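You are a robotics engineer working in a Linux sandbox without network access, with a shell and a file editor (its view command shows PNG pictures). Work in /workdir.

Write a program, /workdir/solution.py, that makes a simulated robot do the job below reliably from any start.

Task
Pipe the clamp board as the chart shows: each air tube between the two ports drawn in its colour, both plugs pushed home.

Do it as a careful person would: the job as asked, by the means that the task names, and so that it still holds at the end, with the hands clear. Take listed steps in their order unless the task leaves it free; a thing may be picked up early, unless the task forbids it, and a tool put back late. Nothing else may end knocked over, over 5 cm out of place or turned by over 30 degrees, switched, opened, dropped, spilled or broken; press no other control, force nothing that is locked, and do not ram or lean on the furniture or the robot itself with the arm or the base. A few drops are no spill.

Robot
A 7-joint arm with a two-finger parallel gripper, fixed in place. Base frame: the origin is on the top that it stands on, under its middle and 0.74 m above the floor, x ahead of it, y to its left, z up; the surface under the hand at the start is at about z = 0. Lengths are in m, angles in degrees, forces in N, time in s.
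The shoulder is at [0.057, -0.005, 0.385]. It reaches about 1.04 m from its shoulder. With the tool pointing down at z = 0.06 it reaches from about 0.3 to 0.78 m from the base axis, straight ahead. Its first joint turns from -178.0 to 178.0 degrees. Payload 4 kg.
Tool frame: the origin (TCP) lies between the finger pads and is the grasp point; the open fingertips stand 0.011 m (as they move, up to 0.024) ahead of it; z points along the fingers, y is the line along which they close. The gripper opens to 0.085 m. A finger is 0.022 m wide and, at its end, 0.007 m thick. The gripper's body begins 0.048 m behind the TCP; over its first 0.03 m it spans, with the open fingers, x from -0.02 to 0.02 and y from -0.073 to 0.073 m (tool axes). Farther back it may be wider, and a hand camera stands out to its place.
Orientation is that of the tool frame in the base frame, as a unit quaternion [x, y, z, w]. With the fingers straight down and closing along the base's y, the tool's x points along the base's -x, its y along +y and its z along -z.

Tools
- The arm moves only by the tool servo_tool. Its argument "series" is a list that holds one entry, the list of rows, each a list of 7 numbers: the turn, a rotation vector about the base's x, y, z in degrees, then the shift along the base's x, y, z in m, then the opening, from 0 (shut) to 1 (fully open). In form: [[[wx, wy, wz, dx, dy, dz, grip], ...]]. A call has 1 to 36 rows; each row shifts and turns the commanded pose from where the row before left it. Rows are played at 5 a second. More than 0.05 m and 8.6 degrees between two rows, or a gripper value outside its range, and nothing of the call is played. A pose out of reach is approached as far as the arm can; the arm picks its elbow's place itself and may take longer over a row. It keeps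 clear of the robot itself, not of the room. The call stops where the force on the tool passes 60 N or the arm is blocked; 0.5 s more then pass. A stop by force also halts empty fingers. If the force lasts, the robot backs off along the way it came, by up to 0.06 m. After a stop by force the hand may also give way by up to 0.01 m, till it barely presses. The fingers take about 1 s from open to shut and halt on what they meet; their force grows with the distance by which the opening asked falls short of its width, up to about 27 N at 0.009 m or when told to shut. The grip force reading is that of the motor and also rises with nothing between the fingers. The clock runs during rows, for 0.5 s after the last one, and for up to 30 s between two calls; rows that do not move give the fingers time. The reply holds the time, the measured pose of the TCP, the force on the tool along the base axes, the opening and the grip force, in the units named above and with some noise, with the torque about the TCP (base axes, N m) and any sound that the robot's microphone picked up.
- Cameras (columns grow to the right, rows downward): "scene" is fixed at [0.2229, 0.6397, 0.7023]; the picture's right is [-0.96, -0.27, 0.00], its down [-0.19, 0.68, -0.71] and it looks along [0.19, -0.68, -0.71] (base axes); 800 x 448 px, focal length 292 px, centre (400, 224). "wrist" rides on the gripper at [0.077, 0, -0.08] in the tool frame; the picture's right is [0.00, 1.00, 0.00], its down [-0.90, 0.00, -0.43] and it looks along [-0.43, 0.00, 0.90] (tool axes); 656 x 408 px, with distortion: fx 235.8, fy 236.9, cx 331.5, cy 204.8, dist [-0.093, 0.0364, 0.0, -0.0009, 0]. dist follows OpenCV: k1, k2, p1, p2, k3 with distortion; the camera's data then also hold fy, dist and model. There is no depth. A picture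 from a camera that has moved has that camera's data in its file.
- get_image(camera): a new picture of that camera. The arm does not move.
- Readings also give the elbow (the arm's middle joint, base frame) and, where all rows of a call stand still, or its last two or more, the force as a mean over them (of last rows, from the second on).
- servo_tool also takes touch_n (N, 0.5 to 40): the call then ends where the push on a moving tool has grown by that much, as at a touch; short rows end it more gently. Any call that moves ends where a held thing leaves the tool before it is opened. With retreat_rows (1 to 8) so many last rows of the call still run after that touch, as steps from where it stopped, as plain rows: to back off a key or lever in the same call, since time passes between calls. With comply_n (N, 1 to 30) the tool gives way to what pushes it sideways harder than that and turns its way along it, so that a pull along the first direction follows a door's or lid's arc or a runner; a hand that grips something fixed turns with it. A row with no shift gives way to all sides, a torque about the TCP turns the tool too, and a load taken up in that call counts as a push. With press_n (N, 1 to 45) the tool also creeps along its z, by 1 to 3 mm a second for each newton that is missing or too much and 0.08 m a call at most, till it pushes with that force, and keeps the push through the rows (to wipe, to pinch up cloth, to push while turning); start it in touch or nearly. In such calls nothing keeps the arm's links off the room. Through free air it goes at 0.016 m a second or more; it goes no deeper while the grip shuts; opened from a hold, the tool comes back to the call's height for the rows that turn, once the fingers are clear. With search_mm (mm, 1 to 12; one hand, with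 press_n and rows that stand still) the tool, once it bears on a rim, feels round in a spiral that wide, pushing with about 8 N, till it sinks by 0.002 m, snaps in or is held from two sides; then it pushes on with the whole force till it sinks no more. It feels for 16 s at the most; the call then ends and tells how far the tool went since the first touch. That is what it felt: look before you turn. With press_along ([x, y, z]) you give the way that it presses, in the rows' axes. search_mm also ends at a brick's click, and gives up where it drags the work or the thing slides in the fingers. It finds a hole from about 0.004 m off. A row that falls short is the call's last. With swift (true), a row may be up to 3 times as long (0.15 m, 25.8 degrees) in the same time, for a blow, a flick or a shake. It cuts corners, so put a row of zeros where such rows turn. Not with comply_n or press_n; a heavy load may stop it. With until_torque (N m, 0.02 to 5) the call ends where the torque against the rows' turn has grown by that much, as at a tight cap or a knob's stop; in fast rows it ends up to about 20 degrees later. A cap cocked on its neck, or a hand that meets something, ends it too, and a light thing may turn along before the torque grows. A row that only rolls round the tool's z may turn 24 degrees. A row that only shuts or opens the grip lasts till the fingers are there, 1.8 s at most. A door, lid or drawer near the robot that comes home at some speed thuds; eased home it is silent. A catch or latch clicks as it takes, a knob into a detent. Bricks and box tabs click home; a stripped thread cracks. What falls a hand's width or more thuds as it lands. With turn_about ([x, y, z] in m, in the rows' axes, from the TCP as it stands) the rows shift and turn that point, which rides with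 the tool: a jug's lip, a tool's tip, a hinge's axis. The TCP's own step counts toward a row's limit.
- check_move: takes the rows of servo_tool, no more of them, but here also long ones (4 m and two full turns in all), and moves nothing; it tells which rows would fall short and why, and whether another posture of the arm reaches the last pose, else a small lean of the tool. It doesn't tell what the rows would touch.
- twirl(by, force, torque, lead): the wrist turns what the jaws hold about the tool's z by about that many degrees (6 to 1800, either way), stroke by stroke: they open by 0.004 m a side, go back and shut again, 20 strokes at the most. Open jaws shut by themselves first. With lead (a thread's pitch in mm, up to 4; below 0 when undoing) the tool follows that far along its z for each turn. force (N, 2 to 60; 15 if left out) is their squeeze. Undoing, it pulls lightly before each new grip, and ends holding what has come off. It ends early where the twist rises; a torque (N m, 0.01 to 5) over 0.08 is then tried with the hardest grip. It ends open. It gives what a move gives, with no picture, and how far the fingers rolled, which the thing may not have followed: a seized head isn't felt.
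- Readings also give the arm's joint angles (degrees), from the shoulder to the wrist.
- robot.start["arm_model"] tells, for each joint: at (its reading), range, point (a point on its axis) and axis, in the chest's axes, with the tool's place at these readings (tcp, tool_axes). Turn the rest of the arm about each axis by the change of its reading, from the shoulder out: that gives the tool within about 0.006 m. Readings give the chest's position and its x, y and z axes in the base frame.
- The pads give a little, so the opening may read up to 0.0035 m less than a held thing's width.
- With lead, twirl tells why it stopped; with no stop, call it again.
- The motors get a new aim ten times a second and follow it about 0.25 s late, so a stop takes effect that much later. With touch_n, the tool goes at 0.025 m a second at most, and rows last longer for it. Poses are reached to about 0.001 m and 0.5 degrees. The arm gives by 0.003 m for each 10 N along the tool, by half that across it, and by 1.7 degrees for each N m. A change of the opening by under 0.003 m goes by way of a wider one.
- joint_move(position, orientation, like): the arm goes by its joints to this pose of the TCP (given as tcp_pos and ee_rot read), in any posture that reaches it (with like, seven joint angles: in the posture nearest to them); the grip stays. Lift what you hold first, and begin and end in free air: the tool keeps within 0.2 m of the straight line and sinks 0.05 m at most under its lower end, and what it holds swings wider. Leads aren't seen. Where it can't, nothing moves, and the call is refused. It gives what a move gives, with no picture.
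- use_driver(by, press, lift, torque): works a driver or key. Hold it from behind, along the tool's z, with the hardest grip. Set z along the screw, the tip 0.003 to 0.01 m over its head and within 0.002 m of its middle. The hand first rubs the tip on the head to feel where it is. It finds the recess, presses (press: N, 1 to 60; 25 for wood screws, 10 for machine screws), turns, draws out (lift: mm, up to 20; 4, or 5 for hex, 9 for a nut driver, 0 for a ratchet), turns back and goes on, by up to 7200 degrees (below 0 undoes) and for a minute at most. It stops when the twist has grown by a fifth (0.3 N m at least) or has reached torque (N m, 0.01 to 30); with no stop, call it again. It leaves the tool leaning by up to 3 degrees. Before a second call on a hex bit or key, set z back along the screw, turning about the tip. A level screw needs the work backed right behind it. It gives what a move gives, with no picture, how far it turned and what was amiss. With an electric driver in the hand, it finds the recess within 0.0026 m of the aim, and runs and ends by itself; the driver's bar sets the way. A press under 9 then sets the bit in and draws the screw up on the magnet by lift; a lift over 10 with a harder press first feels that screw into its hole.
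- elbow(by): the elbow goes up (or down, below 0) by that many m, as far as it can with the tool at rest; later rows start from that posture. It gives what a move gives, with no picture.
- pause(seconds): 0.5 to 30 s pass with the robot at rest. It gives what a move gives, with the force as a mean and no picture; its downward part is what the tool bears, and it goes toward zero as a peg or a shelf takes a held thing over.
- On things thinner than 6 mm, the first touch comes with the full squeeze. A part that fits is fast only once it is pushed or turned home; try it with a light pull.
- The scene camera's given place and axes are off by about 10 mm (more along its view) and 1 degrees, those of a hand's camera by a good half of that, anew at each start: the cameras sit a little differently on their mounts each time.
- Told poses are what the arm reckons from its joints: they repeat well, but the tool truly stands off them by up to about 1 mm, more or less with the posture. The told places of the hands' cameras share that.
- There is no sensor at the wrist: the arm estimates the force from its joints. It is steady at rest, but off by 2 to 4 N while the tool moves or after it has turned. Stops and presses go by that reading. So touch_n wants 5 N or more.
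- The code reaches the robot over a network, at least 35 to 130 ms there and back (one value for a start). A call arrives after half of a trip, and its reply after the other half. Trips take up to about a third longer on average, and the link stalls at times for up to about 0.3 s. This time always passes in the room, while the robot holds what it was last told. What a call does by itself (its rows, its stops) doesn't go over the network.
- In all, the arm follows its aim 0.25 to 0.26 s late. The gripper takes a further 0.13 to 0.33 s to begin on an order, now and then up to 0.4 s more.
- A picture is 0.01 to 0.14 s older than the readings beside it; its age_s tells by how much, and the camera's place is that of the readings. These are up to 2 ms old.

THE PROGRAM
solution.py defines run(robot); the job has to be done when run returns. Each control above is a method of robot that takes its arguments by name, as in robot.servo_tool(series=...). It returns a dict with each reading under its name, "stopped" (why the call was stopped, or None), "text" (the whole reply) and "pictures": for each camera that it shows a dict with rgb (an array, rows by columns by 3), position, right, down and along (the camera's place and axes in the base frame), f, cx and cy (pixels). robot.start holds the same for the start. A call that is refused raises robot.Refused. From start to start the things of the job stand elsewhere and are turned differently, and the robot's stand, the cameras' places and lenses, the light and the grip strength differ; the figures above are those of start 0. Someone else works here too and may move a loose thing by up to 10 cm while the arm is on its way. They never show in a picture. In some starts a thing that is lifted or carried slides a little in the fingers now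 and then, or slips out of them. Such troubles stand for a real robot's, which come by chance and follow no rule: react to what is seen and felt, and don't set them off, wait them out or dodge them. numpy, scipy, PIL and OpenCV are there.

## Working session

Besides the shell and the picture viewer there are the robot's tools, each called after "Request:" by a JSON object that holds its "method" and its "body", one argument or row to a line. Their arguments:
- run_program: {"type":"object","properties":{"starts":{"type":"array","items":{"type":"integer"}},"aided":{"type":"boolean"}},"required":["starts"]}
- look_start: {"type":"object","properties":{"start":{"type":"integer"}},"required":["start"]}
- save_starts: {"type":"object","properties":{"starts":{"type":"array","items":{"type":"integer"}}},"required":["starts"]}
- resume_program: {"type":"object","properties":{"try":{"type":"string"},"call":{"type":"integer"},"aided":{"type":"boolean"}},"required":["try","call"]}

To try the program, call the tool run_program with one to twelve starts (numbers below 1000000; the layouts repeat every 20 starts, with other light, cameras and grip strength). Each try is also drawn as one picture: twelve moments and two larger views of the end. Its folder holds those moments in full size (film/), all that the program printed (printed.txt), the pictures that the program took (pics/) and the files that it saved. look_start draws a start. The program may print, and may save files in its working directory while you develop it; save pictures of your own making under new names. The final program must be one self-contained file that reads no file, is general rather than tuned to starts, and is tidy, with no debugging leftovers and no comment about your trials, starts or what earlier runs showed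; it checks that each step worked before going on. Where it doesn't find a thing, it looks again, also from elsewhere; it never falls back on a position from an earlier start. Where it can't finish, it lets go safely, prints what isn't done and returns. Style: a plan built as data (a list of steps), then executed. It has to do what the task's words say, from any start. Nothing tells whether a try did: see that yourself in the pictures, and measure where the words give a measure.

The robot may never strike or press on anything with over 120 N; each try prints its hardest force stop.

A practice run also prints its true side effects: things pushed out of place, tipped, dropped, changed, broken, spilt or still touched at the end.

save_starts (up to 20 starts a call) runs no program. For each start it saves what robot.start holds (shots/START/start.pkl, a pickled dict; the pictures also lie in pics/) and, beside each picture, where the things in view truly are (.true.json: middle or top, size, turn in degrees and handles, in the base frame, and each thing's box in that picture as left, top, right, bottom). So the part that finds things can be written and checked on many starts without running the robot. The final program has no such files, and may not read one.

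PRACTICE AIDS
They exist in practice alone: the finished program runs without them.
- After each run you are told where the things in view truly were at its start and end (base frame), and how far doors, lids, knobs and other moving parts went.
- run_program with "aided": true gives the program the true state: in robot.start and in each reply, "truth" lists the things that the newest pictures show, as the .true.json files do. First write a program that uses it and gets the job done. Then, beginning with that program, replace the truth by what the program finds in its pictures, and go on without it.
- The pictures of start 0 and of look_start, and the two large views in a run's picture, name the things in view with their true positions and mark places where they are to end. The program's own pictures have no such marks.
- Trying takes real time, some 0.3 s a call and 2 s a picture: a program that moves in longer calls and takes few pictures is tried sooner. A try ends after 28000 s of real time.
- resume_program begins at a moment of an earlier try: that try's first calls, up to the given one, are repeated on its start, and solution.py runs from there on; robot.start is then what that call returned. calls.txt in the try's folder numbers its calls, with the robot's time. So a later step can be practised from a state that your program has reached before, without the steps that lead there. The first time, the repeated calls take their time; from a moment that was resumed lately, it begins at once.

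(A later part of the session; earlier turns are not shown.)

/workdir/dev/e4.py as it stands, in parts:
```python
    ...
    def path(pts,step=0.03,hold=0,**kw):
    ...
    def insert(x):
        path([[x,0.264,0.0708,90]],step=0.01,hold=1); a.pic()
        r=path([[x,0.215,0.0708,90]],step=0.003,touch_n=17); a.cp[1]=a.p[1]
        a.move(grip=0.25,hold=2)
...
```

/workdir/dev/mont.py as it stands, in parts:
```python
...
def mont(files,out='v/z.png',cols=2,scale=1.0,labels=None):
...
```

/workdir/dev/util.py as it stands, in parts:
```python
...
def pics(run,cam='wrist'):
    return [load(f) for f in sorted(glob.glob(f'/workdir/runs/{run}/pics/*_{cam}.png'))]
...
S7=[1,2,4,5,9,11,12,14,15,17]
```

View /workdir/v/z.png

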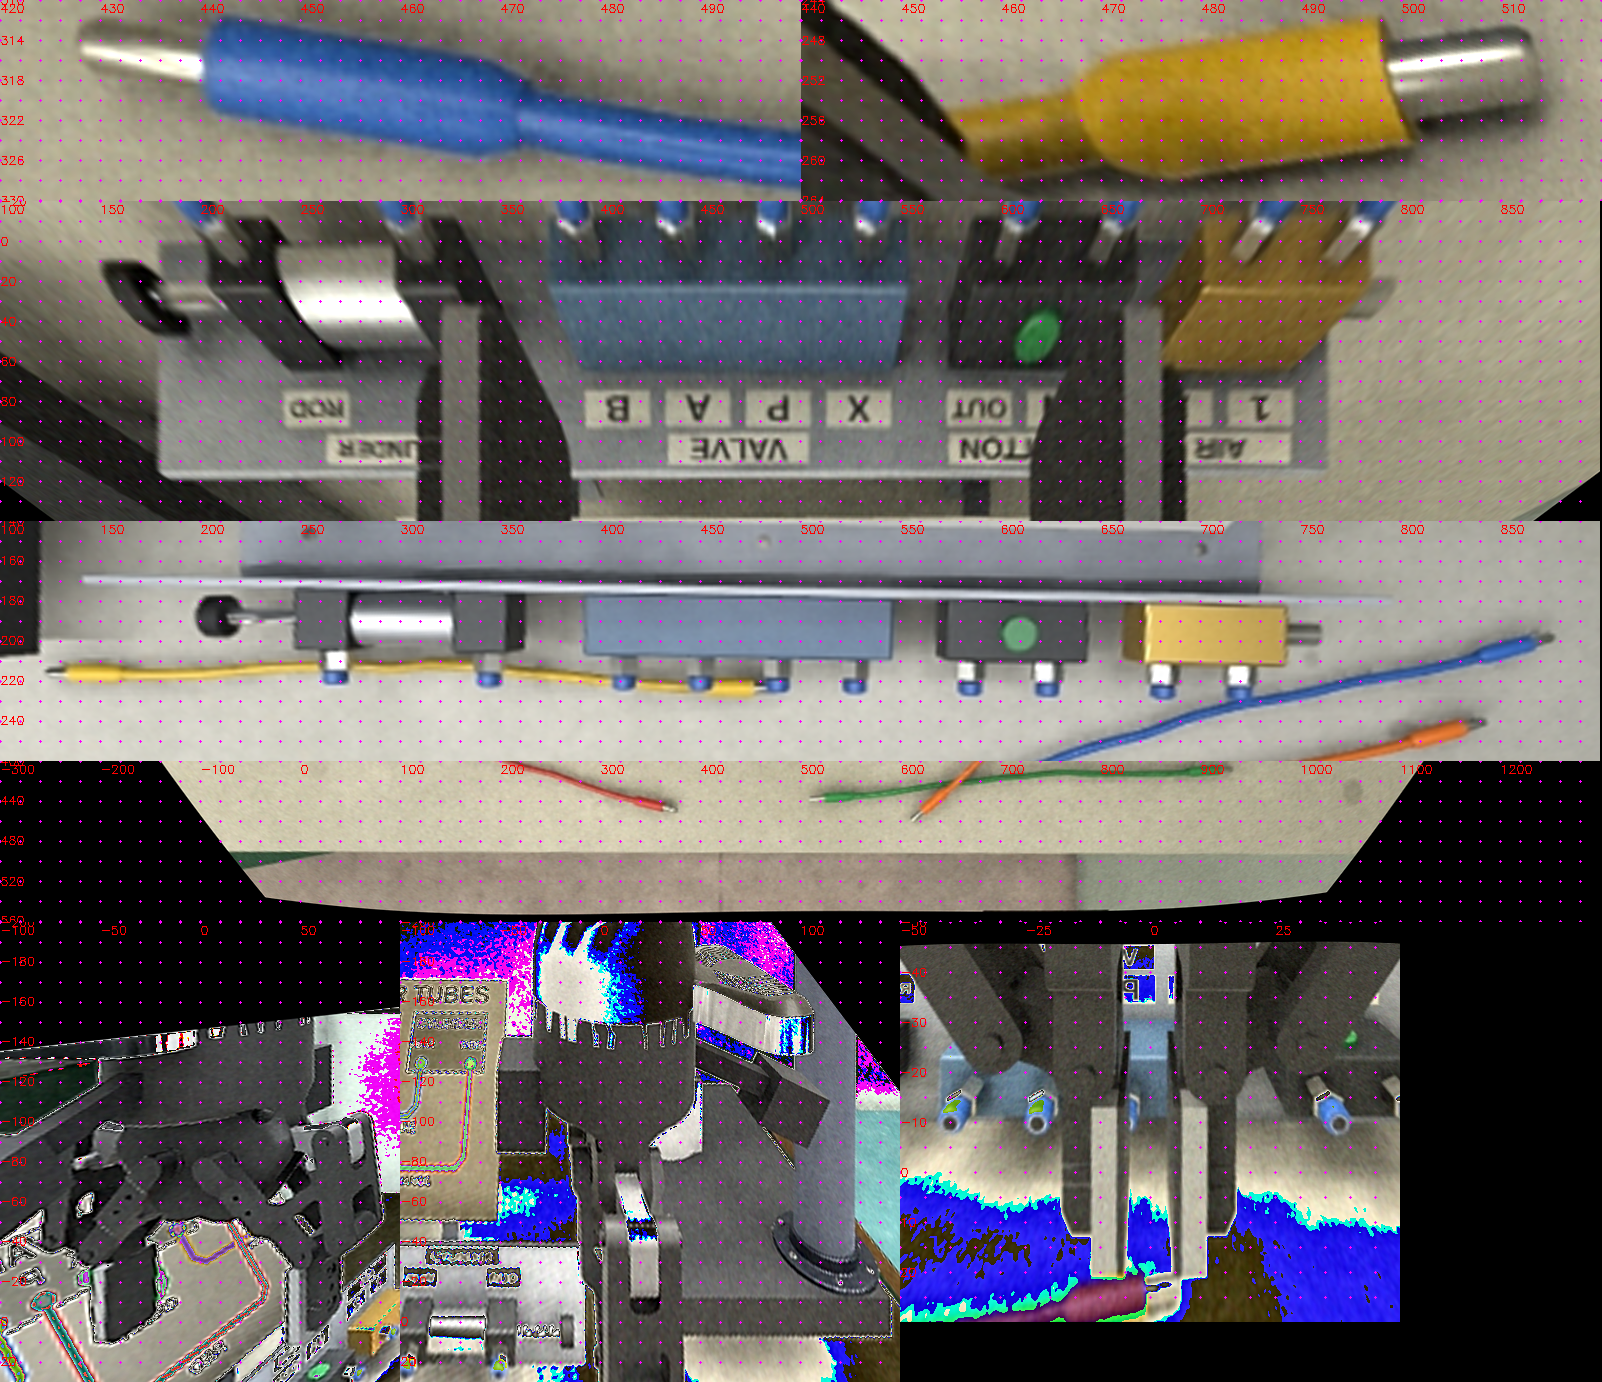

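```bash
cd /workdir && ls . dev runs && cat dev/util.py dev/mont.py dev/base1.py dev/t2.py && cat solution.py | tail -40
```

```text
.:
dev
pics
runs
shots
solution.py
start0
v

dev:
base0.py
base1.py
cal0.pkl
e1.py
e2.py
e3.py
e4.py
e5.py
mont.py
t1.py
t2.py
t3.py
t4.py
t5.py
util.py

runs:
002_start17
003_start0
004_start0
005_start0
006_start8
007_start1
007_start11
007_start12
007_start14
007_start15
007_start17
007_start2
007_start4
007_start5
007_start9
import json,glob,os,sys,numpy as np,cv2,pickle
sys.path.insert(0,'/workdir/dev'); sys.path.insert(0,'/workdir')
from mont import mont
np.set_printoptions(suppress=True,linewidth=200,precision=4)
def load(f):
    d=json.load(open(f[:-4]+'.json')); d={k:(np.array(v) if isinstance(v,list) else v) for k,v in d.items()}
    d['rgb']=cv2.imread(f)[...,::-1].copy(); d['file']=f; return d
def pics(run,cam='wrist'):
    return [load(f) for f in sorted(glob.glob(f'/workdir/runs/{run}/pics/*_{cam}.png'))]
def truth(s): return json.load(open(f'/workdir/shots/{s%20}/pics/000_scene.true.json'))['things']
S7=[1,2,4,5,9,11,12,14,15,17]
import sys,cv2,numpy as np
def mont(files,out='v/z.png',cols=2,scale=1.0,labels=None):
    ims=[cv2.imread(f) if isinstance(f,str) else f for f in files]
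    h=max(i.shape[0] for i in ims); w=max(i.shape[1] for i in ims)
    o=[]
    for k,(f,i) in enumerate(zip(files,ims)):
        c=np.zeros((h,w,3),np.uint8); c[:i.shape[0],:i.shape[1]]=i
        if scale!=1: c=cv2.resize(c,None,fx=scale,fy=scale,interpolation=cv2.INTER_CUBIC if scale>1 else cv2.INTER_AREA)
        t=labels[k] if labels else (f.split('/')[-1][:-4] if isinstance(f,str) else str(k))
        cv2.putText(c,str(t),(3,14),0,0.5,(0,0,255),1); o.append(c)
    while len(o)%cols: o.append(o[0]*0)
    cv2.imwrite(out,np.vstack([np.hstack(o[j:j+cols]) for j in range(0,len(o),cols)]))
if __name__=='__main__': mont(sys.argv[3:],cols=int(sys.argv[1]),scale=float(sys.argv[2]))
import numpy as np, pickle, time, os
from scipy.spatial.transform import Rotation as Rot
np.set_printoptions(suppress=True,linewidth=200)
KN=['stopped', 'text', 'time', 'tcp_pos', 'ee_rot', 'wrist_force', 'moment', 'finger_gap', 'grip_force', 'joint angles', 'elbow', "joints allow a turn about the tool's z of", 'chest position', 'chest axes', 'truth', 'pictures']
def down(psi, pitch=0.0, roll=0.0):
    c,s=np.cos(np.radians(psi)),np.sin(np.radians(psi))
    R=np.array([[c,s,0],[s,-c,0],[0,0,-1.]])
    return R@Rot.from_euler('XY',[roll,pitch],degrees=True).as_matrix()
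class Arm:
    def __init__(s,robot):
        s.r=robot; s.log=[]; s.up(robot.start if 'tcp_pos' in robot.start else robot.pause(seconds=0.5)); s.grip=s.gap/0.0853 if s.gap>0.012 else 0.0; s.sync()
    def sync(s): s.cp=s.p.copy(); s.cR=s.R.copy()
    def up(s,r):
        s.last=r; s.p=np.array(r['tcp_pos']); s.R=Rot.from_quat(r['ee_rot']).as_matrix(); s.gap=r['finger_gap']; return r
    def move(s,p=None,R=None,grip=None,step=0.03,hold=0,v=True,**kw):
        p=s.cp if p is None else np.array(p,float); R=s.cR if R is None else R
        if grip is not None: s.grip=grip
        s.grip=min(s.grip,1)
        w=Rot.from_matrix(R@s.cR.T).as_rotvec(degrees=True); d=p-s.cp
        n=int(max(1,np.ceil(np.linalg.norm(d)/step),np.ceil(np.linalg.norm(w)/8)))
        rows=[[*(w/n),*(d/n),s.grip]]*n+[[0]*6+[s.grip]]*hold
        for i in range(0,len(rows),36):
            r=s.up(s.r.servo_tool(series=[[[float(x) for x in row] for row in rows[i:i+36]]],**kw))
            if r['stopped']: break
        s.cp=p; s.cR=R
        if v or r['stopped']: print(np.round(p,4),'e',np.round((s.p-p)*1e3,1),np.round(Rot.from_matrix(s.R@R.T).as_rotvec(degrees=True),1),'F',r['wrist_force'],'gap',s.gap,r['stopped'] or '','t',r['time'],kw or '',{k:r[k] for k in r if k not in KN} or '', r['joint angles'] if v==2 else '')
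        return r
    def pic(s,cam='wrist'):
        r=s.r.get_image(camera=cam); c=r['pictures'][cam]
        s.log.append(dict(cam=cam,pic=c,p=s.p,R=s.R,gap=s.gap,q=s.last['joint angles'],truth=r.get('truth')))
        pickle.dump(s.log,open('log.pkl','wb'))
        return r
    def tr(s,col,r=None):
        r=r or s.pic('scene'); T=r['truth']
        print('   ',[(t['centre'],t.get('tilt')) for t in (T['things'] if isinstance(T,dict) else T) if col in t['name'] and 'plug' in t['name']])
import pickle,numpy as np,cv2,sys
sys.path.insert(0,'dev'); from mont import mont
from scipy.spatial.transform import Rotation as Rot
from scipy.optimize import least_squares
from scipy import ndimage as ndi
L=[l for l in pickle.load(open('runs/003_start0/log.pkl','rb')) if l['cam']=='wrist']
for l in L:
    c=l['pic']; Rc=np.array([c['right'],c['down'],c['along']]).T
    l['m']=np.r_[l['R'].T@(c['position']-l['p']),(l['R'].T@Rc).ravel()]
M=np.array([l['m'] for l in L]); print(M.mean(0).round(5),M.std(0).round(5))
def proj(c,P,m=np.zeros(6)):
    Rc=np.array([c['right'],c['down'],c['along']]).T
    o=c['position']+Rc@m[:3]; Rc=Rc@Rot.from_rotvec(m[3:6]).as_matrix()
    q=(P-o)@Rc; x=q[...,0]/q[...,2]; y=q[...,1]/q[...,2]; k1,k2,p1,p2,k3=c['dist']; r=x*x+y*y; g=1+k1*r+k2*r*r
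    return np.stack([c['cx']+c['f']*(x*g+2*p1*x*y+p2*(r+2*x*x)),c['cy']+c['fy']*(y*g+p1*(r+2*y*y)+2*p2*x*y)],-1)
man={3:((1168-787)/1.2,(863-490)/1.2),6:(376/1.2,(1888-1470)/1.2),8:(319,286),9:(317,260)}
s=least_squares(lambda P:np.concatenate([proj(L[i]['pic'],P)-uv for i,uv in man.items()]),[.5,.22,.04]); print(s.x,s.fun)
P0=s.x
us=[985,1046,1105,1140,1176,1211,1263,1298,1348,1381]
xs=[least_squares(lambda x:proj(L[1]['pic'],np.r_[x,P0[1:]])[0]-(u-787)/1.2,[.5]).x[0] for u in us]; print(np.round(xs,4))
P=np.array([[x,*P0[1:]] for x in xs]); m=np.zeros(6)
g=np.arange(-40,41)*0.0003
for it in range(3):
    obs=[];tiles=[]
    for i,l in enumerate(L):
        c=l['pic']
        for k,p in enumerate(P):
            d=c['position']-p; D=np.linalg.norm(d)
            uv=proj(c,p,m)
            if D>0.33 or d[1]/D<0.4 or not(10<uv[0]<646 and 10<uv[1]<398) or d@c['along']>0: continue
            G=p+np.stack(np.broadcast_arrays(g[None],0,g[:,None]),-1)
            UV=proj(c,G,m).astype('f4'); t=cv2.remap(c['rgb'].astype('f4'),UV,None,cv2.INTER_CUBIC)
            r=np.hypot(g[None],g[:,None]); 
            K=(((r>0.0042)&(r<0.0055))/((r>0.0042)&(r<0.0055)).sum()-((r<0.0038)&(r>0.002))/((r<0.0038)&(r>0.002)).sum())[20:61,20:61]
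            b=t[...,2]-0.5*t[...,0]; sc=cv2.filter2D(b,-1,K); sc[r>0.007]=0
            j=np.unravel_index(sc.argmax(),sc.shape)
            if sc[j]>20: obs.append((i,k,UV[j])); tiles.append(np.clip(t[...,::-1]*1.5,0,255).astype('u1'))
    def res(x): return np.concatenate([proj(L[i]['pic'],x[6:].reshape(-1,3)[k],x[:6])-uv for i,k,uv in obs]+[x[:3]/0.005*0.2,x[3:6]/0.01*.2,(x[6:]-P.ravel())*1])
    s=least_squares(res,np.r_[m,P.ravel()],loss='soft_l1',f_scale=0.3); m=s.x[:6]; P=s.x[6:].reshape(-1,3)
    print(len(obs),np.median(abs(s.fun[:2*len(obs)])),m[:3].round(4),np.degrees(m[3:]).round(2))
print(P.round(4)); print(np.diff(P[:,0]).round(4))
mont(tiles,cols=12,scale=1.5,labels=[f'{i},{k}' for i,k,_ in obs])
pickle.dump((m,P),open('dev/cal0.pkl','wb'))
    def up(s,r):
        s.last=r; s.p=np.array(r['tcp_pos']); s.R=Rot.from_quat(r['ee_rot']).as_matrix(); s.gap=r['finger_gap']; return r
    def move(s,p=None,R=None,grip=None,step=0.03,hold=0,v=True,**kw):
        p=s.cp if p is None else np.array(p,float); R=s.cR if R is None else R
        if grip is not None: s.grip=grip
        s.grip=min(s.grip,1)
        w=Rot.from_matrix(R@s.cR.T).as_rotvec(degrees=True); d=p-s.cp
        n=int(max(1,np.ceil(np.linalg.norm(d)/step),np.ceil(np.linalg.norm(w)/8)))
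        rows=[[*(w/n),*(d/n),s.grip]]*n+[[0]*6+[s.grip]]*hold
        for i in range(0,len(rows),36):
            r=s.up(s.r.servo_tool(series=[[[float(x) for x in row] for row in rows[i:i+36]]],**kw))
            if r['stopped']: break
        s.cp=p; s.cR=R
        if v or r['stopped']: print(np.round(p,4),'e',np.round((s.p-p)*1e3,1),np.round(Rot.from_matrix(s.R@R.T).as_rotvec(degrees=True),1),'F',r['wrist_force'],'gap',s.gap,r['stopped'] or '','t',r['time'],kw or '',{k:r[k] for k in r if k not in KN} or '', r['joint angles'] if v==2 else '')
        return r
    def pic(s,cam='wrist'):
        r=s.r.get_image(camera=cam); c=r['pictures'][cam]
        s.log.append(dict(cam=cam,pic=c,p=s.p,R=s.R,gap=s.gap,q=s.last['joint angles'],truth=r.get('truth')))
        pickle.dump(s.log,open('log.pkl','wb'))
        return r
    def tr(s,col,r=None):
        r=r or s.pic('scene'); T=r['truth']
        print('   ',[(t['centre'],t.get('tilt')) for t in (T['things'] if isinstance(T,dict) else T) if col in t['name'] and 'plug' in t['name']])
def run(robot):
    a=Arm(robot)
    def mv(p,R=None,**k):
        a.sync(); return a.move(p,R,step=0.045,v=2,**k)
    def pic(c='wrist'): robot.get_image(camera=c)
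    mv([*a.p[:2],0.42])
    if robot.start['joint angles'][6]<0:
        mv([0.45,a.p[1],0.42],down(-60)); mv([0.45,0.2,0.42],down(30))
    mv([0.45,0.33,0.40],down(90)); pic()
    a.up(robot.elbow(by=0.1)); print(a.last['joint angles'])
    mv([0.495,0.10,0.42],down(90)); pic()
    mv([0.495,0.33,0.38],down(90))
    for x in (0.65,0.40,0.15):
        mv([x,0.35,0.22],down(90)); pic()
    pic('scene')
    for x,y,z,psi,pitch in [(0.30,0.28,0.085,90,0),(0.39,0.29,0.085,130,-10),(0.43,0.28,0.085,90,0),(0.47,0.28,0.085,90,-35),(0.51,0.28,0.085,90,0),(0.57,0.29,0.085,50,-10),(0.61,0.28,0.085,90,0),(0.71,0.28,0.085,90,0)]:
        mv([x,y,z],down(psi,pitch),hold=1); pic()
```

View /workdir/start0/pics/000_scene.png

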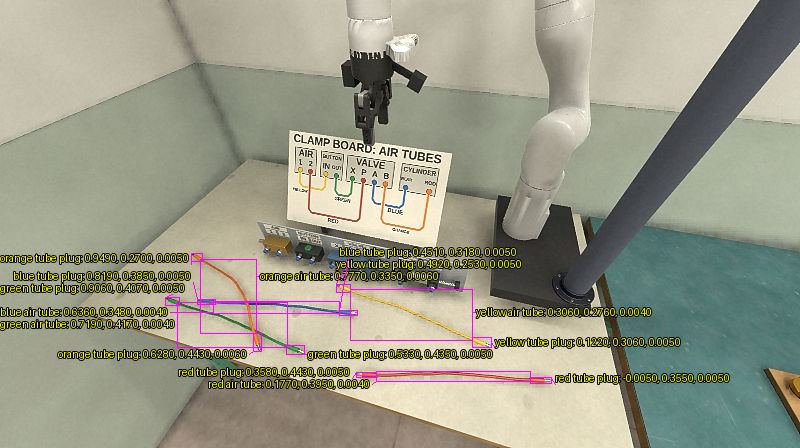

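```bash
cd /workdir && python3 -c "
import sys; sys.path.insert(0,'dev')
from util import *
ims=[]
for s in S7:
    P=pics(f'007_start{s}'); ims.append(P[1]['rgb'][...,::-1])
mont(ims,cols=3,scale=1,labels=S7)
"; ls runs/007_start1/pics | head -50
```

```text
000_scene.json
000_scene.png
000_wrist.json
000_wrist.png
003_wrist.json
003_wrist.png
007_wrist.json
007_wrist.png
010_wrist.json
010_wrist.png
013_wrist.json
013_wrist.png
015_wrist.json
015_wrist.png
016_scene.json
016_scene.png
018_wrist.json
018_wrist.png
020_wrist.json
020_wrist.png
023_wrist.json
023_wrist.png
025_wrist.json
025_wrist.png
027_wrist.json
027_wrist.png
030_wrist.json
030_wrist.png
032_wrist.json
032_wrist.png
034_wrist.json
034_wrist.png
```

View /workdir/v/z.png

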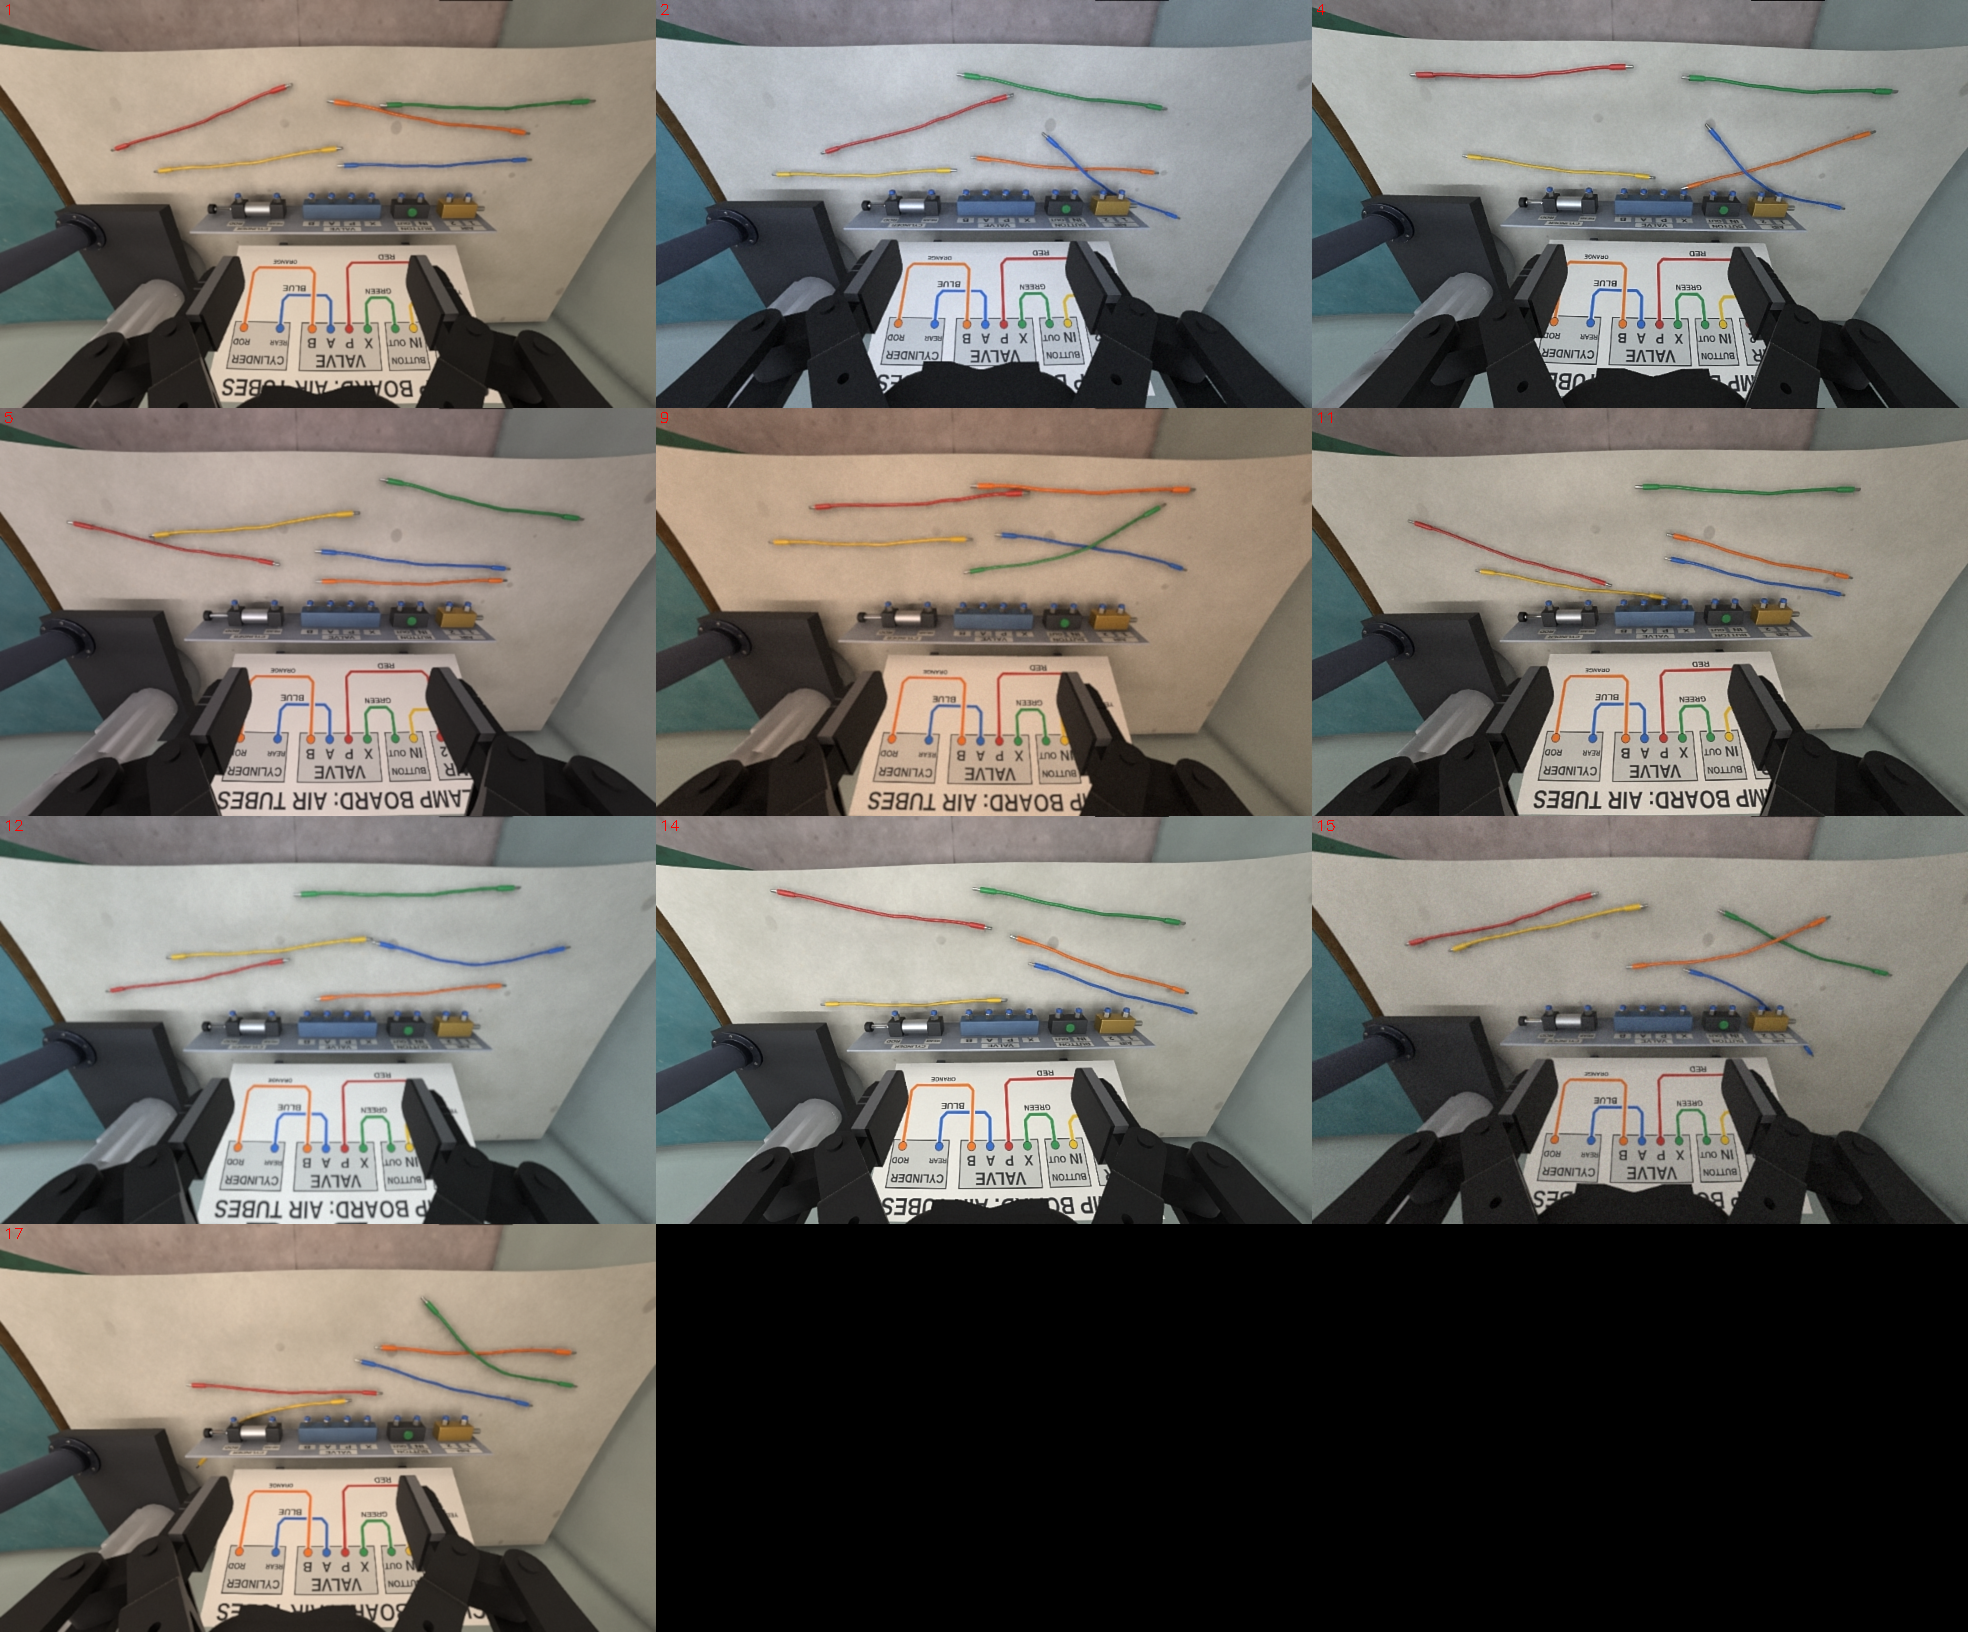

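```bash
mkdir -p /workdir/src && cd /workdir && cat > src/a_head.py <<'EOF'
"""Pipes the clamp board as its chart shows.

The hand camera finds the board, reads the chart and is calibrated on the
ports' bores.  The loose tubes are laid side by side, clear of each other, and
then plugged in one by one, from the far end of the board to the near one.
Lengths are in m, angles in degrees, forces in N.
"""
import itertools

import cv2
import numpy as np
from scipy import ndimage
from scipy.optimize import least_squares
from scipy.sparse import csgraph
from scipy.spatial import cKDTree
from scipy.spatial.transform import Rotation

UP = np.array([0.0, 0.0, 1.0])
HUES = {"red": 0.5, "orange": 21.0, "yellow": 47.0, "green": 139.0, "blue": 222.0}

# The board's build, in its own axes: u runs along the ports from the first
# one, v points out of their faces, z is the height over the table.
PORT_SPACING = np.array([0.0, 0.08, 0.15, 0.19, 0.23, 0.27, 0.33, 0.37, 0.43, 0.47])
PORT_HEIGHT = 0.05


class Trouble(Exception):
    """A step did not work out."""


def unit(vector):
    return vector / np.linalg.norm(vector, axis=-1, keepdims=True)


def heading(vector):
    return float(np.degrees(np.arctan2(vector[1], vector[0])))


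def level(angle):
    """The level unit vector with that heading."""
    return np.array([np.cos(np.radians(angle)), np.sin(np.radians(angle)), 0.0])


def wrap(angle, centre=0.0):
    return (angle - centre + 180.0) % 360.0 - 180.0 + centre


def grid(origin, first_axis, firsts, second_axis, seconds):
    """Points on a plane: columns go along the first axis, rows along the second."""
    return origin + firsts[None, :, None] * first_axis + seconds[:, None, None] * second_axis
EOF
cat > src/b_camera.py <<'EOF'


# ---------------------------------------------------------------- pictures

class Camera:
    """The hand camera, with its colour cast and the error of its mount."""

    def __init__(self, robot):
        self.robot = robot
        self.mount = np.zeros(6)
        self.gains = np.ones(3, np.float32)

    def look(self):
        return View(self.robot.get_image(camera="wrist")["pictures"]["wrist"], self)

    def balance(self, view, table_points):
        """Takes the colour of the bare table for grey."""
        colours = view.sample(view.raw, table_points).reshape(-1, 3)
        grey = np.median(colours[colours.min(axis=1) > 50], axis=0)
        self.gains = (grey.mean() / grey).astype(np.float32)
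        view.develop()


class View:
    """One picture of the hand camera and where it was taken from."""

    def __init__(self, picture, camera):
        self.camera = camera
        self.raw = np.asarray(picture["rgb"], np.float32)
        self.told_place = np.array(picture["position"], float)
        self.told_axes = np.array([picture["right"], picture["down"], picture["along"]], float).T
        self.focal = np.array([picture["f"], picture.get("fy", picture["f"])], float)
        self.centre = np.array([picture["cx"], picture["cy"]], float)
        self.dist = np.array(picture.get("dist", np.zeros(5)), float)
        self.develop()

    def develop(self):
        self.rgb = self.raw * self.camera.gains
        r, g, b = cv2.split(cv2.GaussianBlur(self.rgb, (0, 0), 0.6))
        warm, cool = r - (g + b) / 2, 0.866 * (g - b)
        self.value = np.maximum(np.maximum(r, g), b)
        self.hue = np.degrees(np.arctan2(cool, warm))
        self.saturation = np.hypot(warm, cool) / np.maximum(self.value, 60.0)

    def tint(self, colour):
        """How strongly each pixel shows a tube's colour, from 0 to about 0.6."""
        off = {name: np.abs(wrap(self.hue - hue)) for name, hue in HUES.items()}
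        mine = (off[colour] <= np.minimum.reduce(list(off.values()))) & (off[colour] < 20)
        return np.where(mine, self.saturation, 0).astype(np.float32)

    def pose(self):
        mount = self.camera.mount
        return (self.told_place + self.told_axes @ mount[:3],
                self.told_axes @ Rotation.from_rotvec(mount[3:]).as_matrix())

    def project(self, points):
        place, axes = self.pose()
        seen = (points - place) @ axes
        depth = np.maximum(seen[..., 2], 1e-3)
        x, y = np.clip(seen[..., 0] / depth, -3, 3), np.clip(seen[..., 1] / depth, -3, 3)
        k1, k2, p1, p2, k3 = self.dist
        rr = x * x + y * y
        gain = 1 + rr * (k1 + rr * (k2 + rr * k3))
        bent = np.stack([x * gain + 2 * p1 * x * y + p2 * (rr + 2 * x * x),
                         y * gain + p1 * (rr + 2 * y * y) + 2 * p2 * x * y], axis=-1)
        return self.centre + self.focal * bent

    def rays(self, pixels):
        bent = (np.asarray(pixels, float).reshape(-1, 1, 2) - self.centre) / self.focal
        flat = cv2.undistortPointsIter(bent, np.eye(3), self.dist, None, None,
                                       (cv2.TERM_CRITERIA_COUNT, 20, 0))[:, 0]
        return unit(np.c_[flat, np.ones(len(flat))]) @ self.pose()[1].T

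    def shows(self, points, margin=0):
        pixels = self.project(points)
        size = np.array(self.value.shape[::-1])
        return np.all((pixels > margin) & (pixels < size - 1 - margin), axis=-1)

    def sample(self, image, points):
        """The image's values where the points fall; zero outside it."""
        pixels = self.project(points).astype(np.float32)
        if pixels.ndim == 2:
            return cv2.remap(image, pixels[None], None, cv2.INTER_LINEAR)[0]
        return cv2.remap(image, pixels, None, cv2.INTER_LINEAR)
EOF
cat > src/c_board.py <<'EOF'


# ---------------------------------------------------------------- the board

class Board:
    """Where the row of ports stands."""

    def __init__(self, origin, angle, height=PORT_HEIGHT):
        self.origin = np.array([origin[0], origin[1], 0.0])
        self.angle, self.height = angle, height
        self.along, self.out = level(angle), level(angle + 90)
        self.axes = np.array([self.along, self.out, UP]).T
        self.ports = np.array([self.at(u, 0, height) for u in PORT_SPACING])

    def at(self, u, v, z):
        return self.origin + self.axes @ [u, v, z]

    def local(self, points):
        return (points - self.origin) @ self.axes


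def find_board(view):
    """Looks for ten blue collars in a row that are spaced as the ports are."""
    cell = 0.002
    steps = np.arange(-0.7, 0.7, cell)
    corner = np.array([*view.told_place[:2], PORT_HEIGHT])
    plane = grid(corner, level(0), steps, level(90), steps)
    blue = view.sample(view.tint("blue"), plane)
    spots = cv2.GaussianBlur(blue, (0, 0), 1.5) - cv2.GaussianBlur(blue, (0, 0), 5)
    near = ndimage.maximum_filter(spots, 3)
    peaks = np.argwhere((spots == ndimage.maximum_filter(spots, 7)) & (spots > 0.03))
    shares = PORT_SPACING / PORT_SPACING[-1]
    between = (shares[1:] + shares[:-1]) / 2
    best, best_score = None, 0.03
    for first, last in itertools.permutations(peaks, 2):
        if abs(np.hypot(*(last - first)) * cell / PORT_SPACING[-1] - 1) > 0.07:
            continue
        on = near[tuple(np.rint(first + shares[:, None] * (last - first)).astype(int).T)]
        off = spots[tuple(np.rint(first + between[:, None] * (last - first)).astype(int).T)]
        score = np.sort(on)[:4].mean() - max(off.mean(), 0)
        if score > best_score:
            best, best_score = (plane[tuple(first)], plane[tuple(last)]), score
    if best is None:
        return None
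    along = unit(best[1] - best[0])
    return Board((best[0] + best[1] - PORT_SPACING[-1] * along) / 2, heading(along))


def find_bores(view, board, reach):
    """Finds the dark bores in their blue collars, as (port number, pixel)."""
    cell = 0.0003
    ring = np.hypot(*np.mgrid[-20:21, -20:21]) * cell
    collar, bore = (ring > 0.0042) & (ring < 0.0055), (ring > 0.002) & (ring < 0.0038)
    kernel = collar / collar.sum() - bore / bore.sum()
    steps = np.arange(-reach - 0.006, reach + 0.006, cell)
    offsets = grid(np.zeros(3), board.along, steps, UP, steps)
    blue = view.rgb[..., 2] - 0.5 * view.rgb[..., 0]
    scores = {}
    for number, port in enumerate(board.ports):
        sight = view.pose()[0] - port
        if np.linalg.norm(sight) < 0.26 and unit(sight) @ board.out > 0.45 and view.shows(port, 15):
            score = cv2.filter2D(view.sample(blue, port + offsets), -1, kernel)
            scores[number] = score * (np.linalg.norm(offsets, axis=-1) < reach)
    if not scores:
        return []
    total = sum(ndimage.maximum_filter(np.maximum(score, 0) ** 2, 7) for score in scores.values())
    total = cv2.GaussianBlur(total, (0, 0), 3)
    common = offsets[np.unravel_index(total.argmax(), total.shape)]
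    found = []
    for number, score in scores.items():
        score = score * (np.linalg.norm(offsets - common, axis=-1) < 0.004)
        if score.max() > 15:
            offset = offsets[np.unravel_index(score.argmax(), score.shape)]
            found.append((number, view.project(board.ports[number] + offset)))
    return found


def calibrate(camera, views, board):
    """Fits the camera's mount and the board's pose to the bores in the views."""
    def errors(guess):
        camera.mount = guess[:6]
        ports = Board(guess[6:8], np.degrees(guess[8]), guess[9]).ports
        misses = [view.project(ports[number]) - pixel for view, number, pixel in sightings]
        return np.concatenate(misses + [guess[:3] * 40, guess[3:6] * 20])

    guess = np.r_[camera.mount, board.origin[:2], np.radians(board.angle), board.height]
    for reach in (0.022, 0.008, 0.003):
        sightings = [(view, *bore) for view in views for bore in find_bores(view, board, reach)]
        fit = least_squares(errors, guess, loss="soft_l1", f_scale=0.3, x_scale=0.005)
        guess = fit.x
        camera.mount = guess[:6]
        board = Board(guess[6:8], np.degrees(guess[8]), guess[9])
    good = np.sum(np.linalg.norm(fit.fun[:-6].reshape(-1, 2), axis=1) < 0.8)
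    LOG("calibrate", len(sightings), good, np.median(abs(fit.fun[:-6])), guess)
    if good < 16:
        camera.mount = np.zeros(6)
        raise Trouble("the ports' bores were not seen clearly")
    return board
EOF
cat > dev/build.py <<'EOF'
import glob,sys,re
def build(final=False,extra=None,out='/workdir/solution.py'):
    s=''.join(open(f).read() for f in sorted(glob.glob('/workdir/src/[a-y]_*.py')))
    if final:
        s=''.join(l for l in s.splitlines(True) if not l.lstrip().startswith('LOG(') and not l.rstrip().endswith('#DEV'))
    else:
        s+='''

np.set_printoptions(suppress=True, linewidth=220, precision=4)
_LOG = {"file": None, "t": 0}
def LOG(*a):
    import sys
    a = [round(float(x), 4) if isinstance(x, (float, np.floating)) else x for x in a]
    if _LOG["file"] is None:
        _LOG["file"] = open("log.txt", "a")
    print("%6.1f" % _LOG["t"], *a, file=_LOG["file"], flush=True)
'''
        if extra: s+='\n\n'+open(extra).read()
    open(out,'w').write(s)
if __name__=='__main__':
    build(final='final' in sys.argv, extra=next((a for a in sys.argv[1:] if a.endswith('.py')),None))
EOF
cat >> dev/util.py <<'EOF'
def sol():
    import build,importlib
    build.build(out='/workdir/dev/soldev.py')
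    import soldev; soldev._LOG['file']=sys.stdout
    return soldev
EOF
cat > dev/p1.py <<'EOF'
from util import *
import time
S=sol()
cal={}
for s in S7:
    P=pics(f'007_start{s}'); cam=S.Camera(None); t=time.time()
    v=S.View(P[1],cam)
    st=np.arange(-0.25,0.25,0.01)
    cam.balance(v,S.grid(np.r_[v.told_place[0],0.33,0],S.level(0),st,S.level(90),st*0.5))
    b=S.find_board(v); print(s,b.origin,round(b.angle,2),round(time.time()-t,1),end=' ')
    b=S.calibrate(cam,[S.View(p,cam) for p in P[6:14]],b)
    cal[s]=(cam.mount,cam.gains,b.origin,b.angle,b.height)
pickle.dump(cal,open('dev/cal7.pkl','wb')); print(time.time()-t)
EOF
python3 dev/p1.py
```

```text
1 [0.2596 0.2229 0.    ] 0.24 0.2    0.0 calibrate 45 40 0.2788 [ 0.0052 -0.0023 -0.0047 -0.0017 -0.0082  0.006   0.2603  0.23   -0.0003  0.0511]
2 [0.2558 0.2309 0.    ] -0.25 0.2    0.0 calibrate 44 38 0.1888 [ 0.0012  0.006  -0.0041 -0.0016  0.0034 -0.001   0.2589  0.2297 -0.0013  0.0512]
4 [0.2582 0.2371 0.    ] -0.99 0.1    0.0 calibrate 44 43 0.1744 [-0.0034  0.0019 -0.0052 -0.0107  0.0078 -0.0174  0.2596  0.2297 -0.0001  0.0515]
5 [0.2591 0.2231 0.    ] 0.0 0.1    0.0 calibrate 44 43 0.092 [-0.0046 -0.0017  0.0043  0.0031  0.0097 -0.0014  0.2594  0.2303  0.002   0.051 ]
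9 [0.2504 0.2228 0.    ] -0.24 0.1    0.0 calibrate 46 43 0.0855 [ 0.0078 -0.0044  0.0015 -0.0013  0.0043 -0.0061  0.2601  0.2302  0.0004  0.0515]
11 [0.2579 0.2247 0.    ] 0.72 0.1    0.0 calibrate 45 42 0.0505 [ 0.0025 -0.0008  0.0044 -0.0025 -0.0023  0.0098  0.2602  0.2302  0.0003  0.0513]
12 [0.2478 0.2206 0.    ] -0.24 0.1    0.0 calibrate 45 44 0.0974 [ 0.0057 -0.0042 -0.0005  0.0002  0.0107 -0.0048  0.2599  0.2291  0.0006  0.0513]
14 [0.2613 0.2195 0.    ] 0.98 0.1    0.0 calibrate 46 43 0.0772 [ 0.0005 -0.0002 -0.0035  0.0044 -0.0074  0.0144  0.2597  0.2306  0.0005  0.0513]
15 [0.2572 0.2316 0.    ] 0.25 0.2    0.0 calibrate 45 42 0.2601 [ 0.003   0.0036 -0.0031 -0.0074 -0.0051  0.002   0.2594  0.2297 -0.001   0.0511]
17 [0.248  0.2236 0.    ] 0.49 0.1    0.0 calibrate 45 44 0.0492 [ 0.0092  0.     -0.0034  0.0016  0.0022  0.0061  0.2595  0.2296  0.0023  0.0507]
0.7947859764099121
```

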